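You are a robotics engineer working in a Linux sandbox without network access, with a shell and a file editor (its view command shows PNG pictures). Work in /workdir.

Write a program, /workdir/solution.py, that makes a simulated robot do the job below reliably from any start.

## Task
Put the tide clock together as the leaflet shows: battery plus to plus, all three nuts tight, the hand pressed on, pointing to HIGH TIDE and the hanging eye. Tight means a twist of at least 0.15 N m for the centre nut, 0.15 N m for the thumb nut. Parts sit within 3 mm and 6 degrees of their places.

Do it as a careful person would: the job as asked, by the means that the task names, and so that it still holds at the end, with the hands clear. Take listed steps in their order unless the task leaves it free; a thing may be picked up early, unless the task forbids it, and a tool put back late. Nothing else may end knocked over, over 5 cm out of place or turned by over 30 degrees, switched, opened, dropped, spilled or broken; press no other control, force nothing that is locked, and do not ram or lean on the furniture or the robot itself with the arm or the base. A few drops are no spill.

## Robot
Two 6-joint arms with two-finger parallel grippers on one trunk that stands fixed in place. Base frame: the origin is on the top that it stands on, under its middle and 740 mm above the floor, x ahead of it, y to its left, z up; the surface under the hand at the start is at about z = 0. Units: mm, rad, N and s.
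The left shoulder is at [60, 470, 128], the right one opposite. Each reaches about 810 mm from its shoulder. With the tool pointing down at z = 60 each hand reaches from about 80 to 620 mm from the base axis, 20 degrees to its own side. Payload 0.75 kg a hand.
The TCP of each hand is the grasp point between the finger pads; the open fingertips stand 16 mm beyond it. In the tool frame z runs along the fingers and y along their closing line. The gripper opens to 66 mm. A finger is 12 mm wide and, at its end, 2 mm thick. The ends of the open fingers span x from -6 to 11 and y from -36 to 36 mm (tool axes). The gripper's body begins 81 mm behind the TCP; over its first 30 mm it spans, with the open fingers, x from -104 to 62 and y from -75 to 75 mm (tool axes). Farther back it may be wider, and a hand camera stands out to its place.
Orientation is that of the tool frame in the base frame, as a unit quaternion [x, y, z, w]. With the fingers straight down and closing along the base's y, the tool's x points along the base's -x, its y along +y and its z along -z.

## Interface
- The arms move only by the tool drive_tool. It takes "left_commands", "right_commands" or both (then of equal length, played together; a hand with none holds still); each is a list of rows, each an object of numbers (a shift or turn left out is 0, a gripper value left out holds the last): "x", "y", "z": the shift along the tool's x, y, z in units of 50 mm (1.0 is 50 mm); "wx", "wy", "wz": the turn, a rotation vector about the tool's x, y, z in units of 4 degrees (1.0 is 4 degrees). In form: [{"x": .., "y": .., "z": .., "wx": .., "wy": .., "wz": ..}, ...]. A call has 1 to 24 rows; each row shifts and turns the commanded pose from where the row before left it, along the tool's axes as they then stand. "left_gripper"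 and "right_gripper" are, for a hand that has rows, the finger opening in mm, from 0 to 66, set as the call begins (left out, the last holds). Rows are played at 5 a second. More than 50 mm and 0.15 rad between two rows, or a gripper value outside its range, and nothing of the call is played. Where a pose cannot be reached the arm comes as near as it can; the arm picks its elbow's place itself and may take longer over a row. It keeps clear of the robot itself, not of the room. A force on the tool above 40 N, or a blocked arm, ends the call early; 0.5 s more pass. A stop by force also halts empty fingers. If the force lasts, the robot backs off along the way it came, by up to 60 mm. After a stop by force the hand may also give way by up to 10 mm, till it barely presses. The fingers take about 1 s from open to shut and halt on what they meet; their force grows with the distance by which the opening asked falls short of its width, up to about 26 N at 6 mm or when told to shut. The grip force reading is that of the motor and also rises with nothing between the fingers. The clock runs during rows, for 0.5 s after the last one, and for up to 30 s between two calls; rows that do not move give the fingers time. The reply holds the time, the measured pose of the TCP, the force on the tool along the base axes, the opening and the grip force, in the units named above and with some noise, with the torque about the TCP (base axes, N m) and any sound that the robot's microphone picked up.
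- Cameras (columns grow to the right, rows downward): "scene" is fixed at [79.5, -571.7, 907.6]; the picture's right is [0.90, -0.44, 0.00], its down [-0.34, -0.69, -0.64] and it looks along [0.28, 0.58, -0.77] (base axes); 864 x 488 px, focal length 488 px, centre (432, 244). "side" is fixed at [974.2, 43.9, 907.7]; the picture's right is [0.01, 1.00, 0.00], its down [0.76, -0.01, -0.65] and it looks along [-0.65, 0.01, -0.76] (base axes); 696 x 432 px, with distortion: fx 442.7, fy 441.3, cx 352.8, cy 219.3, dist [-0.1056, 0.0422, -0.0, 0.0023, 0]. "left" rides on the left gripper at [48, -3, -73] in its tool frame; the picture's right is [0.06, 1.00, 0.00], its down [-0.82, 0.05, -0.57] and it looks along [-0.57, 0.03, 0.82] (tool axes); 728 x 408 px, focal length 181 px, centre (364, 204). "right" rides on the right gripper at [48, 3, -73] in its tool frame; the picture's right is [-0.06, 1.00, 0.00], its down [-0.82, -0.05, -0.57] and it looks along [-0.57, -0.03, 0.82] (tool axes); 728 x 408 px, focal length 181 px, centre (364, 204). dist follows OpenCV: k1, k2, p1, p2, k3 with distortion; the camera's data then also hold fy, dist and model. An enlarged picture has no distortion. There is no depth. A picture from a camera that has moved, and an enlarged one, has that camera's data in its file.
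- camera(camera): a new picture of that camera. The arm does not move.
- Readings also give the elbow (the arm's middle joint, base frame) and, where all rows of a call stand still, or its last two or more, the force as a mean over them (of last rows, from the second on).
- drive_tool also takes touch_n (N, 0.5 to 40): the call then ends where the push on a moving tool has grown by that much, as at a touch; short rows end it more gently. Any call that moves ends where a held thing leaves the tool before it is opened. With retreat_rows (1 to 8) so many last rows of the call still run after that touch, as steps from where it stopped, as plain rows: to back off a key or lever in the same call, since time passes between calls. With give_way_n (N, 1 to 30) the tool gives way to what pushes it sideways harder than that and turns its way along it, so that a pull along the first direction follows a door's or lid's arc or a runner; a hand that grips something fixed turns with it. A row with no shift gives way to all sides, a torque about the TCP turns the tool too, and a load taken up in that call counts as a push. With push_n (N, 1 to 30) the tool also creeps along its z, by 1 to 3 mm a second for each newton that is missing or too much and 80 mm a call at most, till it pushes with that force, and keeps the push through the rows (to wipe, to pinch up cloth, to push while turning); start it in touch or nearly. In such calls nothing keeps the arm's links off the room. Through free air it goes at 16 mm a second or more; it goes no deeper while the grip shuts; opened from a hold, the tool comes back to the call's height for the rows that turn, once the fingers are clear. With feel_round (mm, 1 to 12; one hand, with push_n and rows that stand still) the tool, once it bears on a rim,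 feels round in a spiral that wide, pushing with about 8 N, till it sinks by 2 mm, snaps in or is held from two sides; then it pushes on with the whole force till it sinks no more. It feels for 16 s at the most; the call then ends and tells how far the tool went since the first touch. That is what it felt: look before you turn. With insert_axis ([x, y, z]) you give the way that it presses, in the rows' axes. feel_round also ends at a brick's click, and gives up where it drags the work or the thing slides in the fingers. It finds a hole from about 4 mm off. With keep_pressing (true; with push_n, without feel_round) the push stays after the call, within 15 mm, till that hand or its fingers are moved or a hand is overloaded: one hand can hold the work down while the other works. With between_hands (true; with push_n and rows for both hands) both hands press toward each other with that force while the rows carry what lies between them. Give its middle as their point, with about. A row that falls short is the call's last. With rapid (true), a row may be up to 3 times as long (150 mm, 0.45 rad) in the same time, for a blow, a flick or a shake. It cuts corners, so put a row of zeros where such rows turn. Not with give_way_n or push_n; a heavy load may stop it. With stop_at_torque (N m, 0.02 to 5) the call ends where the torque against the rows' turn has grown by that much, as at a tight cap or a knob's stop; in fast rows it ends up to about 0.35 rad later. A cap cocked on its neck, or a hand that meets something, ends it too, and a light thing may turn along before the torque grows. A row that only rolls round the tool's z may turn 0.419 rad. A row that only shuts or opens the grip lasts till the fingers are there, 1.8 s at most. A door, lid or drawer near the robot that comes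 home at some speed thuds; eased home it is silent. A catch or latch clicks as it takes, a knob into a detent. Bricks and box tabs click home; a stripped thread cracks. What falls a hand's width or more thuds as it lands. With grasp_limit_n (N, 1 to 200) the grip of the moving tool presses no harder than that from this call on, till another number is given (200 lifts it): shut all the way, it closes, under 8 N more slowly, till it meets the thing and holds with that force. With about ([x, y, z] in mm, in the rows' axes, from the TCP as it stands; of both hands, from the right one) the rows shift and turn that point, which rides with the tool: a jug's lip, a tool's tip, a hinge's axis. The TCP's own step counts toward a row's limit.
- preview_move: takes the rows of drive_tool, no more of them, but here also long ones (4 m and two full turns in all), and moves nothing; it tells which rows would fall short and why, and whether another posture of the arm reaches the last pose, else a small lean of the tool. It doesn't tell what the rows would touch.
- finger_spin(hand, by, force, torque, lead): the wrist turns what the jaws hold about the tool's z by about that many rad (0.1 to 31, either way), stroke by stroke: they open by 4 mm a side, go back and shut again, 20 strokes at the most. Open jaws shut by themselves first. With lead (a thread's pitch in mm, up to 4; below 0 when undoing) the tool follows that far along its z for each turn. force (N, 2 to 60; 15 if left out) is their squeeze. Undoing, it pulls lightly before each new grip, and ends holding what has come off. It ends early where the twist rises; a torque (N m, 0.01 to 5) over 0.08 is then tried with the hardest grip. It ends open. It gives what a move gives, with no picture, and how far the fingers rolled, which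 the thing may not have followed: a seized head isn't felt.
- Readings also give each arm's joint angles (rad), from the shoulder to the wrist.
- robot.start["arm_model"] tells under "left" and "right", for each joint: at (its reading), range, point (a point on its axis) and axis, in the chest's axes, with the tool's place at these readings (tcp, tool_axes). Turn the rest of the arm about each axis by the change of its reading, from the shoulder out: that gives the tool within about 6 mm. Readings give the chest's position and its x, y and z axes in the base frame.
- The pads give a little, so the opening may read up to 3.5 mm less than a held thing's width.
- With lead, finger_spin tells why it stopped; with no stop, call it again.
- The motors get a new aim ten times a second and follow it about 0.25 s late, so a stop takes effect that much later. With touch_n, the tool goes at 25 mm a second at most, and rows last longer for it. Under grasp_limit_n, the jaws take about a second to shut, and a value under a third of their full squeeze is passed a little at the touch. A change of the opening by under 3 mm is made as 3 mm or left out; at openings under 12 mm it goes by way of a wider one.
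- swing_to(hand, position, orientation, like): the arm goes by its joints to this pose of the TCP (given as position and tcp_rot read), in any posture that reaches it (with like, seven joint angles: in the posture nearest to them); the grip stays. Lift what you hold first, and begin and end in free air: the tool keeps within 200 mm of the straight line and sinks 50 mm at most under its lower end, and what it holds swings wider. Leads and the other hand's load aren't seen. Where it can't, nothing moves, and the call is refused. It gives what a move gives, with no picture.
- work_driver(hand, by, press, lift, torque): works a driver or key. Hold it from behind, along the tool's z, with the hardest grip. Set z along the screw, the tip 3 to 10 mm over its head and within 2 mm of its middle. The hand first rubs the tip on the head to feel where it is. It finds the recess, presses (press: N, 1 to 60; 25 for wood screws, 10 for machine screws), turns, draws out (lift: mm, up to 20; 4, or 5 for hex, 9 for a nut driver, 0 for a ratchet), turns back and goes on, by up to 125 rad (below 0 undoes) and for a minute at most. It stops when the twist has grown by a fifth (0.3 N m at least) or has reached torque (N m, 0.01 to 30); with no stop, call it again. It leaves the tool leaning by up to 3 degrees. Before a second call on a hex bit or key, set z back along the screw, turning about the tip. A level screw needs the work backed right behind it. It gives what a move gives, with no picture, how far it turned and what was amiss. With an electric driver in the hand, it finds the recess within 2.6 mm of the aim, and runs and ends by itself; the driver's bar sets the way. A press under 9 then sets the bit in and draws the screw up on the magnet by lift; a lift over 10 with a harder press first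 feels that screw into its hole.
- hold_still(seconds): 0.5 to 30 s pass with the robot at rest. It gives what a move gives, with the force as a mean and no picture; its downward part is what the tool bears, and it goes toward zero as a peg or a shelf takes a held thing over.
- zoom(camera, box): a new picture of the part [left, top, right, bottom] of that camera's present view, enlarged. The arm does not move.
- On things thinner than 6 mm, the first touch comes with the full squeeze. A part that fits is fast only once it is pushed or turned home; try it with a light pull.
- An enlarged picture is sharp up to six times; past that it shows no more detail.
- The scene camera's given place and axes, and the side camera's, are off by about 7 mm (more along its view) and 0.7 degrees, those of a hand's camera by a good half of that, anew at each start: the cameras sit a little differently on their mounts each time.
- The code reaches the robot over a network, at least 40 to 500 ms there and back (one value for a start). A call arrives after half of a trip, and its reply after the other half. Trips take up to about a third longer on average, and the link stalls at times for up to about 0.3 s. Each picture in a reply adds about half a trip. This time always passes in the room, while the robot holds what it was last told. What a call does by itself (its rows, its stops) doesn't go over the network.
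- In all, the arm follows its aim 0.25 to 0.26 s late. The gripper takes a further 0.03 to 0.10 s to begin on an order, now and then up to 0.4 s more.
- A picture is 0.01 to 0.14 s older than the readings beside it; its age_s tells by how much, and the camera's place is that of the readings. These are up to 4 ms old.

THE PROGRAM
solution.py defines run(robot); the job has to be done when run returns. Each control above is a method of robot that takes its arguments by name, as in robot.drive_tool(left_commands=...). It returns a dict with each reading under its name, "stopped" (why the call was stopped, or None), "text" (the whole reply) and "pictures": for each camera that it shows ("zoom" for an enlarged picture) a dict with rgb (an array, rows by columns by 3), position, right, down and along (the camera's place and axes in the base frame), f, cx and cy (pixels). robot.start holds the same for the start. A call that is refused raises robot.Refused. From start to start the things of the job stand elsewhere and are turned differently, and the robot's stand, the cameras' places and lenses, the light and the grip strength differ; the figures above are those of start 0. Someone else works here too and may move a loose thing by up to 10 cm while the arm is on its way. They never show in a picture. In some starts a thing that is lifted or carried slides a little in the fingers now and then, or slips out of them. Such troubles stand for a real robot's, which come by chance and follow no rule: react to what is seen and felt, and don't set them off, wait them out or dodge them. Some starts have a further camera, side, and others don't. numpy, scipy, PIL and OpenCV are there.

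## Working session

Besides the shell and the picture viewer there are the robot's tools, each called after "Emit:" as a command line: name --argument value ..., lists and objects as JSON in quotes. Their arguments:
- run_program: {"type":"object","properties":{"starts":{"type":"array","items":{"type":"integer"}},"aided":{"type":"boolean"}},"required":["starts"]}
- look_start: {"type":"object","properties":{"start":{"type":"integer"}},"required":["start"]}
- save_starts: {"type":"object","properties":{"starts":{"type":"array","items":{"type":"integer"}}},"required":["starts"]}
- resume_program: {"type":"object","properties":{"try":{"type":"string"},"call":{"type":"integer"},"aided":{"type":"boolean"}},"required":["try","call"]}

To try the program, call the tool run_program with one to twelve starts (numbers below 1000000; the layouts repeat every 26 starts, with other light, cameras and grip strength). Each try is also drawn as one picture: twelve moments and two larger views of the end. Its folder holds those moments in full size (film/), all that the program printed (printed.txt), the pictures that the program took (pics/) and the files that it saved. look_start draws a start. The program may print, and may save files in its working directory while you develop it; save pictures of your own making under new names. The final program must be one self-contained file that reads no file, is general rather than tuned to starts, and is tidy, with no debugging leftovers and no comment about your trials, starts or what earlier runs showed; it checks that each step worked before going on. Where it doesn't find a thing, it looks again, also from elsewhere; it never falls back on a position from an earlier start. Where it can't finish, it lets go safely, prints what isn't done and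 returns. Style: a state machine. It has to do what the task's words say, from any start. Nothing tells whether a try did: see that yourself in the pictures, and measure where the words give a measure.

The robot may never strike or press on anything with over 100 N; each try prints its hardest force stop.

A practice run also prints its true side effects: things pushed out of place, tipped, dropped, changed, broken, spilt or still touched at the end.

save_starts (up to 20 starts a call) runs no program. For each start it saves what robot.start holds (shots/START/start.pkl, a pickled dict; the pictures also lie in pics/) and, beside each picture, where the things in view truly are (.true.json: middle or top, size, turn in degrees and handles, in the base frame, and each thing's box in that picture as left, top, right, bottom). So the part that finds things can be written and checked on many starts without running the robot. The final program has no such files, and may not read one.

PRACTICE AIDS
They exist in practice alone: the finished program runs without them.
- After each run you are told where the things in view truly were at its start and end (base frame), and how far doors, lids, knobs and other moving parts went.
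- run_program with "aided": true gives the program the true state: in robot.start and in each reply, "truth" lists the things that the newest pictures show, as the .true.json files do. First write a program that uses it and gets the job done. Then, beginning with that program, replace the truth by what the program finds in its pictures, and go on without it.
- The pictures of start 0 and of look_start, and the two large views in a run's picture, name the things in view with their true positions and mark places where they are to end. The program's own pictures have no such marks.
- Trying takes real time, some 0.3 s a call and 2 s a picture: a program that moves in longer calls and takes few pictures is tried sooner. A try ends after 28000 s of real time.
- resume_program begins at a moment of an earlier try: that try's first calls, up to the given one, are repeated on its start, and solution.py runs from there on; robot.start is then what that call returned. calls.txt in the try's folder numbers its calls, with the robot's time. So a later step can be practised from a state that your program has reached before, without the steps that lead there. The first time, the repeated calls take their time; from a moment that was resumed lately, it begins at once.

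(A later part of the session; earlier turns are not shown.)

View /workdir/tmp/a.png

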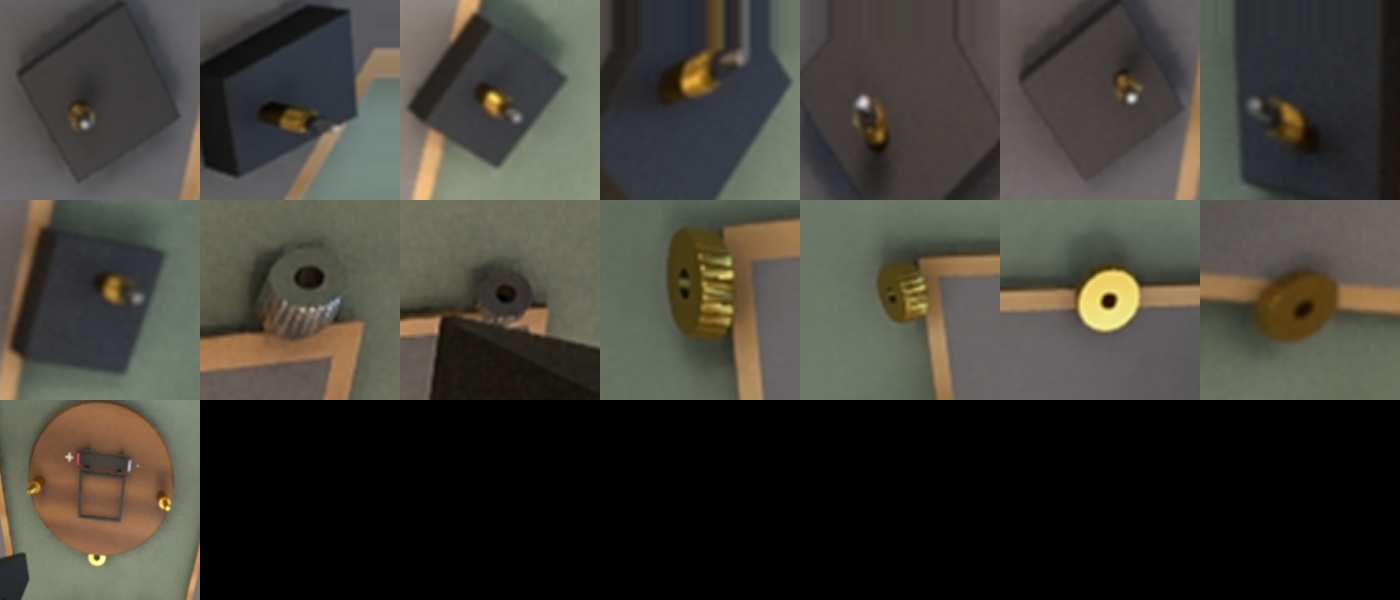

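```bash
cd /workdir; ls; wc -l src/*.py dev/*.py
```

```text
dev
pics
runs
shots
solution.py
src
start0
tmp
  128 src/a_geometry.py
  232 src/b_vision.py
  170 src/c_shapes.py
  124 src/d_parts.py
  130 src/d_search.py
  214 src/e_arm.py
   45 src/f_calib.py
   15 dev/c1.py
   32 dev/c2.py
   18 dev/c3.py
   10 dev/data.py
   22 dev/e1.py
   28 dev/e2.py
   37 dev/e3.py
   24 dev/e4.py
   42 dev/e5.py
   31 dev/e6.py
   38 dev/e7.py
   62 dev/e8.py
   50 dev/explib.py
   17 dev/kin0.py
    7 dev/ld.py
   29 dev/m2.py
   49 dev/m_back.py
   33 dev/m_fing.py
   80 dev/m_parts.py
   18 dev/mont.py
    9 dev/plot.py
   13 dev/showtruth.py
   13 dev/t_det.py
   67 dev/viz.py
 1787 total
```

```bash
cd /workdir; cat src/a_geometry.py src/b_vision.py
```

```text
from functools import lru_cache

import cv2
import numpy as np
from scipy.optimize import least_squares
from scipy.spatial.transform import Rotation

# ---------------------------------------------------------------- geometry

X, Y, Z = np.eye(3)
DEG = np.pi / 180
norm = np.linalg.norm


def unit(v):
    return v / norm(v, axis=-1, keepdims=True)


def wrap(angle, period=2 * np.pi):
    return (angle + period / 2) % period - period / 2


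def turn(rotvec):
    return cv2.Rodrigues(np.array(rotvec, float))[0]


def rotvec(R):
    return Rotation.from_matrix(R[:3, :3]).as_rotvec()


def pose(R=np.eye(3), p=(0, 0, 0)):
    T = np.eye(4)
    T[:3, :3], T[:3, 3] = R[:3, :3], p
    return T


def shift(x=0, y=0, z=0):
    return pose(p=(x, y, z))


def spin(axis, angle):
    return pose(turn(axis * angle))


def inv(T):
    return pose(T[:3, :3].T, -T[:3, 3] @ T[:3, :3])


def apply(T, points):
    return np.asarray(points, float) @ T[:3, :3].T + T[:3, 3]


def nudge(T, step):
    """T shifted by step[:3] and turned by step[3:], in its own axes."""
    return T @ pose(turn(step[3:]), step[:3])


def between(A, B):
    """The step that nudges A into B."""
    D = inv(A) @ B
    return np.r_[D[:3, 3], rotvec(D)]


def yaw_of(T):
    return np.arctan2(T[1, 0] - T[0, 1], T[0, 0] + T[1, 1])


def tilt_of(T):
    return np.arccos(np.clip(T[2, 2], -1, 1))


def upright(p, yaw=0.0):
    return pose(turn(Z * yaw), p)


# -------------------------------------------------------------- kinematics

SHOULDER = {"left": np.array([60.0, 470, 128]), "right": np.array([60.0, -470, 128])}
JOINT_SIGNS = {"left": np.array([-1, 1, 1, -1, 1, -1]), "right": np.ones(6)}
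UPPER_ARM, FOREARM, HAND_LENGTH = np.array([59.55, 0, 300]), 300.0, 199.7
JOINT_AXES = (Z, Y, Y, Z, Y, Z)
LINKS = (0 * Z, UPPER_ARM, FOREARM * Z, 0 * Z, 0 * Z, HAND_LENGTH * Z)
JOINT_LOW = np.array([-3.0, -1.75, 0.12, -3.0, -1.78, -3.0])
JOINT_HIGH = np.array([3.0, 1.18, 3.0, 3.0, 2.15, 3.0])
DOWN = spin(Y, np.pi)


def link_frames(side, q):
    """The frame at the far end of each link; the last one is the tool's."""
    T, frames = pose(p=SHOULDER[side]), []
    for axis, link, angle in zip(JOINT_AXES, LINKS, q):
        R = turn(axis * angle)
        T = T @ pose(R, R @ link)
        frames.append(T)
    return frames


def forward(side, q):
    return link_frames(side, q)[-1]


def inverse(side, T):
    """Elbow-up joint angles for a tool pose, or None if it is too far away."""
    wrist = T[:3, 3] - HAND_LENGTH * T[:3, 2] - SHOULDER[side]
    upper, reach = norm(UPPER_ARM), norm(wrist)
    cosine = (reach ** 2 - upper ** 2 - FOREARM ** 2) / (2 * upper * FOREARM)
    if abs(cosine) >= 1:
        return None
    bend, crank = np.arccos(cosine), np.arctan2(UPPER_ARM[0], UPPER_ARM[2])
    waist = np.arctan2(wrist[1], wrist[0])
    shoulder = (np.arctan2(norm(wrist[:2]), wrist[2]) - crank
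                - np.arctan2(FOREARM * np.sin(bend), upper + FOREARM * cosine))
    elbow = bend + crank
    W = (turn(Z * waist) @ turn(Y * (shoulder + elbow))).T @ T[:3, :3]
    return np.array([waist, shoulder, elbow, np.arctan2(W[1, 2], W[0, 2]),
                     np.arccos(np.clip(W[2, 2], -1, 1)), np.arctan2(W[2, 1], -W[2, 0])])


def within_limits(q):
    return q is not None and bool(np.all(q > JOINT_LOW) and np.all(q < JOINT_HIGH))


def jacobian(side, q, point):
    """Speed of a point riding on the tool, and the tool's rate of turn, per joint."""
    frames = link_frames(side, q)
    axes = np.array([T[:3, :3] @ axis for T, axis in zip(frames, JOINT_AXES)])
    pivots = np.array([SHOULDER[side]] + [T[:3, 3] for T in frames[:-1]])
    return np.c_[np.cross(axes, point - pivots), axes].T


# ------------------------------------------------------ fitting shapes to pictures

class Solid:
    """A convex body that hides edges: half spaces, a round wall, a bore."""

    def __init__(self, planes, centre=(0, 0), radius=None, bore=None):
        self.planes = np.array(planes, float)
        self.centre, self.radius, self.bore = np.array(centre, float), radius, bore

    def distance(self, points):
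        d = (points @ self.planes[:, :3].T - self.planes[:, 3]).max(1)
        if self.radius:
            r = norm(points[:, :2] - self.centre, axis=1)
            d = np.maximum(d, np.maximum(r - self.radius, self.bore - r) if self.bore else r - self.radius)
        return d

    def _chord(self, start, way, radius):
        p, d = start[:, :2] - self.centre, way[:, :2]
        a, b = (d * d).sum(1) + 1e-12, (p * d).sum(1)
        root = np.sqrt(np.maximum(b * b - a * ((p * p).sum(1) - radius ** 2), 0))
        return (-b - root) / a, (-b + root) / a

    def hides(self, points, eye, skin=0.08):
        way = eye - points
        room = self.planes[:, 3] - skin - points @ self.planes[:, :3].T
        rate = way @ self.planes[:, :3].T
        t = room / np.where(np.abs(rate) < 1e-9, 1e-9, rate)
        enter = np.where(rate <= -1e-9, t, 0).max(1).clip(0)
        leave = np.where(rate > -1e-9, t, 1).min(1).clip(max=1)
        if self.radius:
            a, b = self._chord(points, way, self.radius - skin)
            enter, leave = np.maximum(enter, a), np.minimum(leave, b)
        hidden = leave > enter
        if self.bore:
            a, b = self._chord(points, way, self.bore + skin)
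            hidden &= (enter < a) | (leave > b)
        return hidden


class Shape:
    """The edges of a part as sample points with tangents, and its solids."""

    def __init__(self, spacing):
        self.spacing, self.solids = spacing, []
        self.points, self.tangents = np.zeros((0, 3)), np.zeros((0, 3))
        self.flanks = np.zeros((0, 4))

    def _steps(self, length):
        n = max(2, int(length / self.spacing))
        return (np.arange(n) + 0.5) / n

    def _add(self, points, tangents):
        self.points = np.r_[self.points, points]
        self.tangents = np.r_[self.tangents, tangents]

    def line(self, a, b):
        a, b = np.array(a, float), np.array(b, float)
        t = self._steps(norm(b - a))
        self._add(a + np.outer(t, b - a), np.tile(unit(b - a), (len(t), 1)))

    def outline(self, corners, z):
        for a, b in zip(corners, corners[1:]):
            self.line((*a, z), (*b, z))

    def rectangle(self, x0, x1, y0, y1, z):
        self.outline([(x0, y0), (x1, y0), (x1, y1), (x0, y1), (x0, y0)], z)

    def circle(self, radius, z, centre=(0, 0), arc=(0, 2 * np.pi)):
        a = arc[0] + (arc[1] - arc[0]) * self._steps(radius * (arc[1] - arc[0]))
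        c, s = np.cos(a), np.sin(a)
        self._add(np.c_[centre[0] + radius * c, centre[1] + radius * s, 0 * a + z],
                  np.c_[-s, c, 0 * a])

    def flank(self, radius, z0, z1, centre=(0, 0)):
        """The two outlines of an upright cylinder, which follow the viewer."""
        z = z0 + (z1 - z0) * self._steps(z1 - z0)
        for r in (radius, -radius):
            self.flanks = np.r_[self.flanks, np.c_[np.tile(centre, (len(z), 1)), z, 0 * z + r]]

    def cylinder(self, radius, z0, z1, centre=(0, 0), bore=None):
        self.solids.append(Solid([(0, 0, 1, z1), (0, 0, -1, -z0)], centre, radius, bore))

    def drum(self, radius, z0, z1, centre=(0, 0)):
        """A cylinder with all its edges."""
        self.cylinder(radius, z0, z1, centre)
        self.flank(radius, z0, z1, centre)
        for z in (z0, z1):
            self.circle(radius, z, centre)

    def box(self, x0, x1, y0, y1, z0, z1):
        self.solids.append(Solid(np.c_[np.r_[np.eye(3), -np.eye(3)], [x1, y1, z1, -x0, -y0, -z0]]))

    def distance(self, points):
        return np.min([solid.distance(points) for solid in self.solids], axis=0)

    def hides(self, points, eye, skin=0.08):
        hidden = np.zeros(len(points), bool)
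        for solid in self.solids:
            hidden |= solid.hides(points, eye, skin)
        return hidden

    def seen_from(self, eye):
        axis, r = self.flanks[:, :3], self.flanks[:, 3:]
        way = (eye - axis) * [1, 1, 0]
        sine = np.clip(r / (norm(way, axis=1, keepdims=True) + 1e-9), -1, 1)
        way = unit(way + 1e-9 * X)
        rims = axis + r * (way * sine + np.cross(Z, way) * np.sqrt(1 - sine ** 2))
        rims = rims[np.abs(sine[:, 0]) < 0.8]
        points = np.r_[self.points, rims]
        tangents = np.r_[self.tangents, np.tile(Z, (len(rims), 1))]
        shown = ~self.hides(points, eye)
        return points[shown], tangents[shown]


class View:
    """A picture, the pose of its camera, and the things that stand in its way."""

    def __init__(self, picture):
        self.rgb = np.ascontiguousarray(picture["rgb"], np.uint8)
        axes = np.array([picture[k] for k in ("right", "down", "along")], float).T
        self.T = pose(Rotation.from_matrix(axes).as_matrix(), picture["position"])
        self.f = float(picture["f"])
        self.centre = np.array([picture["cx"], picture["cy"]], float) - 0.5
        self.size = np.array(self.rgb.shape[1::-1])
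        self.smooth = cv2.GaussianBlur(self.rgb.astype(np.float32), (0, 0), 0.8)
        self.screens = []

    def project(self, points):
        c = apply(inv(self.T), points)
        return self.f * c[..., :2] / np.maximum(c[..., 2:], 1e-3) + self.centre

    def ray(self, pixels):
        d = (np.asarray(pixels, float) - self.centre) / self.f
        return unit(d @ self.T[:3, :2].T + self.T[:3, 2])

    def on_level(self, pixels, z):
        d = self.ray(pixels)
        return self.T[:3, 3] + d * (z - self.T[2, 3]) / np.minimum(d[..., 2:], -1e-3)

    def shows(self, points, screens=(), border=3):
        uv = self.project(points)
        shown = np.all((uv > border) & (uv < self.size - 1 - border), axis=1)
        for shape, T, margin in (*self.screens, *screens):
            local = inv(T)
            shown &= ~shape.hides(apply(local, points), apply(local, self.T[:3, 3]), -margin)
        return shown

    def sample(self, pixels):
        grid = np.asarray(pixels, np.float32)
        flat = cv2.remap(self.smooth, grid.reshape(len(grid), -1, 2), None, cv2.INTER_LINEAR,
                         borderMode=cv2.BORDER_REPLICATE)
        return flat.reshape(*grid.shape[:-1], 3)

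    def edge_strength(self, pixels, normals, reach):
        """Contrast across the model's edge, at each pixel step along its normals."""
        along = normals[:, ::-1] * [1, -1]
        steps = np.arange(-reach - 2, reach + 3)[None, :, None, None]
        lanes = np.array([-1.5, 0, 1.5])[None, None, :, None]
        strip = self.sample(pixels[:, None, None] + steps * normals[:, None, None]
                            + lanes * along[:, None, None])
        mean = strip.mean(2)
        across = norm(mean[:, 2:] - mean[:, :-2], axis=2) / 2
        askew = norm(strip[:, 1:-1, 2] - strip[:, 1:-1, 0], axis=2) / 3
        return across, askew


class Fit:
    """A fitted pose, how firmly the picture holds it, and the share of edges found."""

    def __init__(self, T, information=np.zeros((6, 6)), share=0.0, count=0):
        self.T, self.information, self.share, self.count = T, information, share, count


def spread(mm, degrees):
    """Information matrix of a pose known to so many mm and degrees, in its own axes."""
    return np.diag(np.r_[np.ones(3) * mm, np.ones(3) * degrees * DEG] ** -2.0)


def match_edges(view, shape, T, screens, reach_mm):
    """For each visible model point, the picture's three best edges across it."""
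    points, tangents = shape.seen_from(apply(inv(T), view.T[:3, 3]))
    shown = view.shows(apply(T, points), screens)
    points, tangents = points[shown], tangents[shown]
    if len(points) < 8:
        return None
    uv = view.project(apply(T, points))
    normals = unit(view.project(apply(T, points + 0.01 * tangents)) - uv + 1e-12)[:, ::-1] * [1, -1]
    scale = view.f / np.median(apply(inv(view.T) @ T, points)[:, 2])
    reach = int(np.clip(reach_mm * scale, 3, 60))
    strength, askew = view.edge_strength(uv, normals, reach)
    before, here, after = strength[:, :-2], strength[:, 1:-1], strength[:, 2:]
    peak = (here >= before) & (here > after) & (here > 1.2) & (askew[:, 1:-1] < 0.5 * here + 0.3)
    offsets = np.arange(-reach, reach + 1) + (before - after) / (2 * (before - 2 * here + after) - 1e-6)
    order = np.argsort(-here * peak, axis=1)[:, :3]
    power = np.take_along_axis(here * peak, order, 1)
    offsets = np.where(power > 0, np.take_along_axis(offsets, order, 1), 0)
    weights = np.sqrt(power / (power[:, :1] + 1e-6)) * power / (power + 3)
    return points, normals, (uv * normals).sum(1)[:, None] + offsets, weights, scale


def pixel_rates(view, T, points, normals):
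    """How far each edge point moves across itself for a nudge of the part."""
    local = inv(view.T) @ T
    c = apply(local, points)
    g = np.c_[normals, -(normals * c[:, :2]).sum(1) / c[:, 2]] * view.f / c[:, 2:] @ local[:3, :3]
    return np.c_[g, np.cross(points, g)]


def fit(views, shape, guess, prior, reach=3.0, screens=(), expected=None):
    """Pull a shape onto the edges in the views, narrowing the search from `reach` mm."""
    T, expected = guess, guess if expected is None else expected
    for stage in np.geomspace(reach, 0.3, 2 + int(1.6 * np.log2(reach / 0.3))):
        matches = [(v, *m) for v in views if (m := match_edges(v, shape, T, screens, stage))]
        if not matches:
            return Fit(guess)
        for _ in range(4):
            rates, misses, trust, found = [], [], [], []
            for view, points, normals, places, weights, scale in matches:
                gaps = places - (view.project(apply(T, points)) * normals).sum(1)[:, None]
                width = max(0.4 * stage * scale, 0.7)
                votes = weights / (1 + (gaps / width) ** 2) ** 2
                best = np.arange(len(gaps)), votes.argmax(1)
                rates.append(pixel_rates(view, T, points, normals))
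                misses.append(gaps[best])
                trust.append(votes[best] / (2 * width) ** 2)
                found.append((weights[best] > 0.15) & (np.abs(gaps[best]) < 1.5 * width))
            J, r, w, found = (np.concatenate(a) for a in (rates, misses, trust, found))
            information = J.T @ (J * w[:, None])
            T = nudge(T, np.linalg.solve(information + prior, J.T @ (w * r) + prior @ between(T, expected)))
    return Fit(T, information, found.mean(), int(found.sum()))
```

```bash
cd /workdir; cat src/c_shapes.py src/d_parts.py src/d_search.py
```

```text
# ------------------------------------------------------------------ shapes
# Each part's origin is under its middle (or its spindle); x points to the
# hanging eye once it is mounted. The battery's z runs to its plus end.

STUD_Y, STUD_TOP, POST_TOP, BACK_TOP = 69.0, 70.0, 48.0, 18.0


def back_shape():
    s = Shape(3)
    s.circle(80, BACK_TOP)
    s.cylinder(80, 0, BACK_TOP)
    s.spacing = 1.5
    s.circle(11, 7, (89, 0), (-2, 2))
    s.cylinder(11, 0, 7, (89, 0))
    for half in (22.4, 25.4):
        for z in (BACK_TOP, 23):
            s.rectangle(9 - half, 9 + half, -half, half, z)
    s.box(-35, -23, -25.4, 25.4, 0, 22)
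    for way in (1, -1):
        wall, clip, contact = (sorted(way * np.array(span)) for span in ((22.4, 25.4), (15, 21), (25.4, 28.6)))
        s.box(9 + wall[0], 9 + wall[1], -25.4, 25.4, 0, 23)
        s.box(-16.4, 34.4, *wall, 0, 23)
        post = (0, way * STUD_Y)
        s.drum(6, BACK_TOP, POST_TOP, post)
        s.flank(2.9, POST_TOP, STUD_TOP - 2, post)
        s.cylinder(2.9, 0, STUD_TOP - 1, post)
        s.circle(1.95, STUD_TOP, post)
        for z in (BACK_TOP, 22):
            s.line((-29 + way * 6, -14, z), (-29 + way * 6, 14, z))
        for x in (-39.3, -21.8):
            s.box(x, x + 3.1, *clip, 0, 29.2)
            for y in clip:
                s.line((x, y, 29.2), (x + 3.1, y, 29.2))
        for z in (BACK_TOP, 29.2):
            s.line((-39.3, clip[0], z), (-39.3, clip[1], z))
        s.box(-35, -23, *contact, 0, 30.8)
        for y, z in ((28.6, BACK_TOP), (28.6, 30.8), (25.4, 22)):
            s.line((-35, way * y, z), (-23, way * y, z))
    return s


def battery_shape(r=7, l=25, band=11.45):
    s = Shape(1)
    s.drum(r, -l, l)
    s.circle(r, band)
    return s


def movement_shape(a=22, h=19.5, r1=3.76, h1=38, r2=2.78, h2=43, r3=1.6, h3=50):
    s = Shape(1.5)
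    s.box(9 - a, 9 + a, -a, a, 0, h)
    for z in (0, h):
        s.rectangle(9 - a, 9 + a, -a, a, z)
    for x in (9 - a, 9 + a):
        for y in (-a, a):
            s.line((x, y, 0), (x, y, h))
    s.spacing = 0.8
    s.circle(r1, h)
    for radius, z0, z1 in ((r1, h, h1), (r2, h1 + 1.5, h2), (r3, h2, h3 - 1)):
        s.flank(radius, z0, z1)
        s.cylinder(radius, 0, z1)
    s.circle(r2, h2)
    s.circle(r3, h3 - 1)
    return s


def dial_shape(R=49, r1=45.75, r2=32.2, t=3.2, rh=10.5, h=11, rb=4.25, t0=32.1, t1=45.7, tw=6.8):
    s = Shape(3)
    for radius in (R, r1, r2):
        s.circle(radius, t)
    s.cylinder(R, 0, t)
    s.spacing = 0.8
    s.drum(rh, t, h)
    s.circle(rb, h)
    s.outline([(t1, tw), (t0, 0), (t1, -tw), (t1, tw)], t)
    return s


def nut_shape(R, h, rb):
    s = Shape(0.8)
    s.circle(R, h)
    s.circle(rb, h)
    s.flank(R + 0.1, 1, h)
    s.cylinder(R, 0, h, bore=rb)
    s.spacing = 1.6
    s.circle(R, 0.8)
    return s


def hand_shape(R=7, h=9.9, t=1.8, w0=3.73, w1=0.62, w2=3.3, w3=4.93, L=40, B=16):
    s = Shape(0.8)
    s.circle(R, h)
    s.flank(R, t, h)
    s.cylinder(R, 0, h)
    s.box(-B, L, -0.5, 0.5, 0, t)
    s.line((-B, -w3, t), (-B, w3, t))
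    for way in (1, -1):
        s.circle(R, 0, arc=sorted((way * 0.6, way * 2.6)))
        s.line((7, way * w0, t), (L, way * w1, t))
        s.line((-7, way * w2, t), (-B, way * w3, t))
    return s


def rim_shape(ri=50.9, ro=54, rl=54.6, h=38, hl=38, z0=0.8, re=10.05, he=38, hb=30.3, rb=3.4, w=8.85):
    s = Shape(3)
    for radius, z in ((ri, h), (ri, z0), (ro, z0)):
        s.circle(radius, z)
    s.cylinder(ro, z0, h, bore=ri)
    s.cylinder(rl, hl - 1, hl, bore=ri)
    for way in (1, -1):
        angle, ear = way * np.pi / 2, (0, way * STUD_Y)
        s.spacing = 3
        s.circle(rl, hl, arc=(angle + 0.2, angle + np.pi - 0.2))
        s.spacing = 1
        s.circle(rb, he, ear)
        s.cylinder(re, hb, he, ear, rb)
        s.box(-w, w, *sorted((way * 52, way * 64)), hb, he)
        for z in (hb, he):
            s.circle(re, z, ear, (angle - 2.1, angle + 2.1))
            for x in (-w, w):
                s.line((x, way * 55, z), (x, way * 62, z))
    return s


def finger_shape(opening):
    """Both fingers in the tool's frame: wedges that widen from their tips."""
    s = Shape(0.7)
    for way in (1, -1):
        y = opening / 2
        s.line((8.55, way * y, 16), (-1.7, way * y, 16))
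        s.line((-1.7, way * y, 16), (-6.47, way * (y + 0.33), -9))
        s.line((8.55, way * (y + 1), 16), (13.7, way * (y + 11.5), -9))
        s.solids.append(Solid([(0, 0, 1, 16), (0, -way, 0, -y), (0, way, 0.42, y + 7.7),
                               (1, 0, 0.21, 11.9), (-1, 0, 0.19, 4.7)]))
        s.box(-15, 40, *sorted((way * (y + 1), way * (y + 35))), -90, -52)
    s.box(-104, 20, -75, 75, -120, -70)
    return s


def leaflet_shape():
    """The leaning sheet and the room behind it, from the middle of its lower edge."""
    s = Shape(8)
    s.solids.append(Solid([(-0.866, 0, 0.5, 0), (1, 0, 0, 175), (0, 1, 0, 210), (0, -1, 0, 210), (0, 0, 1, 265)]))
    return s


def stand_shape():
    """The robot's pole and the feet of its arms."""
    s = Shape(8)
    s.cylinder(24, 0, 1000)
    s.cylinder(46, 0, 55)
    for shoulder in SHOULDER.values():
        s.cylinder(105, 0, 15, shoulder[:2])
        s.cylinder(65, 0, 170, shoulder[:2])
    return s


@lru_cache
def gripper_points(opening):
    """Points on the gripper's hull in the tool's frame, and the room each should keep."""
    points = [(x, way * (opening / 2 + y), 16 - up)
              for up in (0, 4, 8, 14, 20, 28, 36, 46, 58, 72, 86) for way in (1, -1)
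              for x in np.linspace(-6 - 0.15 * up, 9 + 0.21 * up + max(up - 58, 0) / 2, 4)
              for y in np.linspace(0, 2 + 0.42 * up, 2 + up // 25)]
    points += [(x, y, z) for x in np.linspace(-104, 62, 7) for y in np.linspace(-75, 75, 7)
               for z in (-81, -140) if z == -81 or abs(y) == 75 or x in (-104, 62)]
    points = np.array(points)
    return points, np.minimum(0.1 * (16 - points[:, 2]), 10)


# ------------------------------------------------------------------- parts

def pointing_down(p, yaw=0.0, lean=0.0):
    """A tool pose; the camera looks along `yaw`, and `lean` raises the fingers that way."""
    return upright(p, yaw) @ DOWN @ spin(Y, -lean)


def angles(count):
    return np.arange(count) * 2 * np.pi / count


def ring(radius, z, arc=(0, 360), count=16):
    a = np.linspace(*arc, count, endpoint=False) * DEG
    return np.c_[radius * np.cos(a), radius * np.sin(a), 0 * a + z]


def grid(xs, ys, zs):
    return np.array([(x, y, z) for x in xs for y in ys for z in zs], float)


class Thing:
    """Something on the table. Its pose T is None while it is unknown or in a hand."""

    def __init__(self, name, shape, extent, T=None):
        self.name, self.shape, self.extent, self.T = name, shape, extent, T


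class Grasp:
    """Fingertips at a point of the part, closing on so many mm."""

    def __init__(self, point, yaw, lean, width, rest=np.eye(4), ahead=2.0):
        self.T = rest @ pointing_down(np.add(point, 5 * abs(np.sin(lean)) * Z), yaw, lean) @ shift(-ahead, 0, -16)
        self.lean, self.width = abs(lean), width


class Part(Thing):
    """A thing that can be recognised: by its edges, and by patches of colour.

    `face` is the middle of the side seen from above, `level` its usual height
    over the table, and `attitudes` are the ways in which the part may lie.
    """

    def __init__(self, name, shape, extent, face, level, attitudes, patches, grasps=(), seats=(), entry=0.0):
        super().__init__(name, shape, extent)
        self.face, self.level, self.attitudes, self.patches = np.array(face, float), level, attitudes, patches
        self.grasps, self.seats, self.entry = grasps, seats, entry
        self.in_hand, self.mounted = None, False

    @property
    def spot(self):
        return apply(self.T, self.face)


LEANS = np.radians([0, 10, -10, 20, -20, 32, -32])
FLAT = [spin(Z, a) for a in angles(36)]
MOVEMENT_TOP = BACK_TOP + 19.5
PIN_TOP = BACK_TOP + 50


def make_back():
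    return Part("back", back_shape(), 105, (0, 0, BACK_TOP), BACK_TOP, FLAT,
                [("wood", ring(73, BACK_TOP)), ("-wood", ring(98, BACK_TOP)), ("-table", ring(8, 7) + 89 * X),
                 ("-wood", grid([-29], [-18, -9, 0, 9, 18], [22]))])


def make_battery():
    rest = spin(Y, -np.pi / 2)
    return Part("battery", battery_shape(), 27, (0, 0, 0), 12, [T @ inv(rest) for T in FLAT],
                [("blue", grid([0], [-3, 3], range(-21, 8, 7))), ("red", grid([0], [-3, 3], [16, 21]))],
                [Grasp((0, 0, -4), yaw, lean, 14, rest) for yaw in angles(2) for lean in LEANS],
                [upright((-29, 0, 29), -np.pi / 2) @ inv(rest)], entry=10)


def make_movement():
    return Part("movement", movement_shape(), 52, (9, 0, 19.5), 25, FLAT,
                [("dark", grid([-8, 9, 26], [-17, 17], [19.5])), ("-table", grid([-9, 18, 27], [-18, 0, 18], [19.5])),
                 ("-dark", ring(44, 19.5) + 9 * X), ("warm", grid([0], [0], [27, 30, 33]))],
                [Grasp((9, 0, 9.5), yaw, lean, 44) for yaw in angles(4) for lean in LEANS],
                [shift(z=BACK_TOP)], entry=5)


def make_dial():
    return Part("dial", dial_shape(), 51, (0, 0, 3.2), 21, FLAT,
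                [("blue", np.r_[ring(36, 3.2, (20, 85), 6), ring(36, 3.2, (-20, -85), 6)]),
                 ("warm", ring(36, 3.2, (100, 270))), ("light", ring(17, 3.2)), ("red", grid([40, 43], [0], [3.2]))],
                [Grasp((0, 0, 4.5), yaw, 0, 21) for yaw in angles(24)],
                [shift(z=MOVEMENT_TOP)], entry=PIN_TOP - MOVEMENT_TOP)


def make_nut(name, radius, height, bore, tint, place, tip):
    tilts = [np.eye(4)] + [spin(Z, a) @ spin(Y, tilt * DEG) for tilt in (24, 45) for a in angles(8)]
    return Part(name, nut_shape(radius, height, bore), 19, (0, 0, height), height + 4, tilts,
                [(tint, ring(8, height)), ("-table", ring(8, height))],
                [Grasp((0, 0, 3), yaw, lean, 2 * radius + 0.5, ahead=0) for yaw in angles(24) for lean in LEANS],
                [upright(place, a) for a in angles(24)], entry=tip - place[2])


def make_hand():
    return Part("hand", hand_shape(), 41, (0, 0, 1.8), 7, [spin(Z, a) for a in angles(48)],
                [("red", grid([-13, 12, 17, 22, 27], [0], [1.8])), ("red", ring(3, 5, count=6)),
                 ("-red", grid([17, 22, 27], [-7, 7], [1.8])), ("-blue", ring(13, 1.8))],
                [Grasp((0, 0, 2.5), yaw, lean, 14) for yaw in angles(2) for lean in LEANS],
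                [shift(z=61)], entry=PIN_TOP - 61)


def make_rim():
    walls = [a + half for a in np.radians([0, 25, -25, 50, -50]) for half in angles(2)]
    return Part("rim", rim_shape(), 88, (0, 0, 38), 45, FLAT[:18],
                [("brass", ring(52.7, 38, count=24)), ("warm", grid([-6, 6], [-72, -62, 62, 72], [38])),
                 ("-brass", ring(15, 38))],
                [Grasp((52.7 * np.cos(a), 52.7 * np.sin(a), 14), a + np.pi / 2 + half, lean, 3.5)
                 for a in walls for half in angles(2) for lean in LEANS],
                [upright(BACK_TOP * Z, a) for a in angles(2)], entry=STUD_TOP - POST_TOP)


def make_parts():
    """The loose parts in the leaflet's order."""
    return [make_battery(), make_movement(), make_dial(),
            make_nut("centre nut", 10.95, 11, 4.33, "grey", (0, 0, MOVEMENT_TOP + 11), PIN_TOP),
            make_hand(), make_rim(),
            *(make_nut("thumb nut", 11.47, 13, 3.32, "warm", (0, y, POST_TOP + 8), STUD_TOP)
              for y in (-STUD_Y, STUD_Y))]


# ------------------------------------------------------- recognising things

TABLE_LOW, TABLE_HIGH = np.array([-30, -620]), np.array([700, 740])


def ramp(x, a, b):
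    return np.clip((x - a) / (b - a), 0, 1)


def tint(name, rgb, level):
    """How well colours, from 0 to 1, answer to a name; `level` is the table's brightness."""
    if name[0] == "-":
        return 1 - tint(name[1:], rgb, level)
    r, g, b = np.moveaxis(np.log(rgb + 8), -1, 0)
    red, yellow, light = r - g, g - b, rgb[..., 1] / level
    return {"table": lambda: ramp(yellow - red, 0.06, 0.13) * ramp(red, 0.06, 0.01) * ramp(light, 1.75, 1.5),
            "grey": lambda: ramp(abs(yellow - red), 0.2, 0.1) * ramp(abs(red + yellow - 0.1), 0.4, 0.25),
            "red": lambda: ramp(red - yellow, 0.15, 0.4),
            "blue": lambda: ramp(red + yellow, 0, -0.15),
            "warm": lambda: np.maximum(ramp(red + yellow, 0.22, 0.42) * ramp(yellow, 0.12, 0.24), ramp(r, 5.4, 5.5)),
            "brass": lambda: np.maximum(ramp(yellow - red, 0.15, 0.3) * ramp(yellow, 0.22, 0.35), ramp(g, 5.4, 5.5)),
            "wood": lambda: ramp(red, 0.17, 0.28) * ramp(abs(yellow - red), 0.3, 0.17),
            "dark": lambda: ramp(light, 0.95, 0.55),
            "light": lambda: ramp(light, 0.85, 1.15)}[name]()


def table_level(view):
    rgb = view.smooth[::6, ::6].reshape(-1, 3)
    green = rgb[tint("table", rgb, 255) > 0.5, 1]
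    return np.median(np.r_[green[green > 50], np.full(100, 120.0)])


class TopView:
    """A view redrawn as seen from above, true to scale at one height. Rows run along x."""

    def __init__(self, view, level, cell, low=None, high=None):
        if low is None:
            corners = view.on_level(grid([0, 1], [0, 1], [0])[:, :2] * view.size, level)[:, :2]
            low, high = (np.clip(c, TABLE_LOW, TABLE_HIGH) for c in (corners.min(0), corners.max(0)))
        x, y = np.meshgrid(*(np.arange(a, b + cell, cell) for a, b in zip(low, high)), indexing="ij")
        self.points = np.dstack([x, y, 0 * x + level])
        pixels = view.project(self.points).astype(np.float32)
        blur = 0.4 * cell * view.f / max(view.T[2, 3] - level, 60)
        source = cv2.GaussianBlur(view.smooth, (0, 0), blur) if blur > 0.8 else view.smooth
        self.rgb = cv2.remap(source, pixels, None, cv2.INTER_LINEAR, borderMode=cv2.BORDER_REPLICATE)
        u, v = np.meshgrid(*(np.arange(0, n, 8) for n in view.size))
        clear = view.shows(view.on_level(np.c_[u.ravel(), v.ravel()], level), border=-1).reshape(u.shape)
        self.shown = cv2.remap(clear.astype(np.float32), pixels / 8, None, cv2.INTER_LINEAR) > 0.99

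    def edges(self, directions=8):
        """For each direction across an edge, how clearly such an edge passes near each cell."""
        gx, gy = (cv2.Sobel(self.rgb, cv2.CV_32F, *order, scale=1 / 8) for order in ((0, 1), (1, 0)))
        xx, yy, xy = ((a * b).sum(2) for a, b in ((gx, gx), (gy, gy), (gx, gy)))
        power = xx + yy + 1e-6
        clear = self.shown * power / (power + 12)
        return [cv2.dilate(clear * ramp(((xx - yy) * np.cos(a) + 2 * xy * np.sin(a)) / power, 0.55, 0.9),
                           np.ones((2, 2))) for a in angles(directions)]


def likely_poses(view, part, count, cell=1.25):
    """Where the part's outline and colours match best: (score, [poses]) for each place."""
    top, level = TopView(view, part.level, cell), table_level(view)
    pad = int(part.extent * 1.2 / cell) + 2
    layers = top.edges() + [np.where(top.shown, tint(name, top.rgb, level), 0.25) for name, _ in part.patches]
    layers = np.pad(np.array(layers, np.float32), ((0, 0), (pad, pad), (pad, pad)))

    def probes(attitude):
        T = attitude @ shift(*-part.face)
        points, tangents = part.shape.seen_from(apply(inv(T), 1e4 * Z))
        near = np.abs((points - part.face) @ part.attitudes[0][2, :3]) < 6
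        some = np.flatnonzero(near)[np.linspace(0, near.sum() - 1, 48).astype(int)]
        along = tangents[some] @ T[:2, :3].T
        direction = np.round(np.arctan2(along[:, 0], -along[:, 1]) * 8 / np.pi).astype(int) % 8
        groups = [(direction, points[some])] + [(np.full(len(p), 8 + i), p) for i, (_, p) in enumerate(part.patches)]
        return [np.c_[layer, np.round(apply(T, p)[:, :2] / cell).astype(int) + pad] @ strides for layer, p in groups]

    def scores(cells, templates):
        return np.array([np.prod([flat[cells[:, None] + group].mean(1) + 0.1 for group in groups], axis=0)
                         for groups in templates])

    flat, strides = layers.ravel(), np.array(layers.strides) // 4
    templates = [probes(attitude) for attitude in part.attitudes]
    rng = np.random.default_rng(0)
    blend = [rng.choice(np.concatenate(group), 64) for group in zip(*templates)]
    places = np.argwhere(top.shown[::2, ::2]) * 2
    places = places[np.argsort(-scores(places @ strides[1:], [blend])[0])[:500]]
    places = np.concatenate([np.maximum(places - step, 0) for step in ((0, 0), (0, 1), (1, 0), (1, 1))])
    table = scores(places @ strides[1:], templates)
    found = []
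    while len(found) < count and table.size and table.max() > 0:
        near = norm(places - places[table.max(0).argmax()], axis=1) * cell < 10
        ranks = np.argsort(-table[:, near].max(1))[:5]
        spots = top.points[tuple(places[near][table[ranks][:, near].argmax(1)].T)]
        found.append((table.max(), [shift(*p) @ part.attitudes[i] @ shift(*-part.face) for i, p in zip(ranks, spots)]))
        table[:, near] = 0
    return found


def colour_match(views, part, T):
    """How well the part's patches show their colours, from 0 to 1."""
    marks = []
    for name, patch in part.patches:
        points = apply(T, patch)
        seen = [tint(name, v.sample(v.project(points)), table_level(v))[v.shows(points)] for v in views]
        marks.append((np.concatenate(seen).sum() + 0.25) / (sum(map(len, seen)) + 0.5))
    return np.prod(ramp(np.array(marks), -0.15, 0.6))


def best_fit(views, part, guesses, prior=spread(8, 12), reach=4.0):
    """The fit from any of the guesses that edges and colours bear out best, and its mark."""
    fits = [fit(views, part.shape, guess, prior, reach) for guess in guesses]
    marks = [f.count / (f.count / max(f.share, 1e-3) + 15) * colour_match(views, part, f.T) for f in fits]
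    return fits[np.argmax(marks)], max(marks)


def candidates(views, part, allowed, count=6):
    """Poses at which the views may show the part, the best first, with their marks."""
    places = [(score, view, poses) for view in views for score, poses in likely_poses(view, part, 4)
              if allowed(apply(poses[0], part.face), view)]
    places.sort(key=lambda place: -place[0])
    found = []
    for score, view, poses in places[:count]:
        if score > 0.3 * places[0][0]:
            f, mark = best_fit([view], part, poses, spread(4, 8))
            found.append((mark * score ** 0.25, f.T))
    found.sort(key=lambda entry: -entry[0])
    return [(mark, T) for i, (mark, T) in enumerate(found)
            if all(norm((apply(T, part.face) - apply(U, part.face))[:2]) > 16 for _, U in found[:i])]
```

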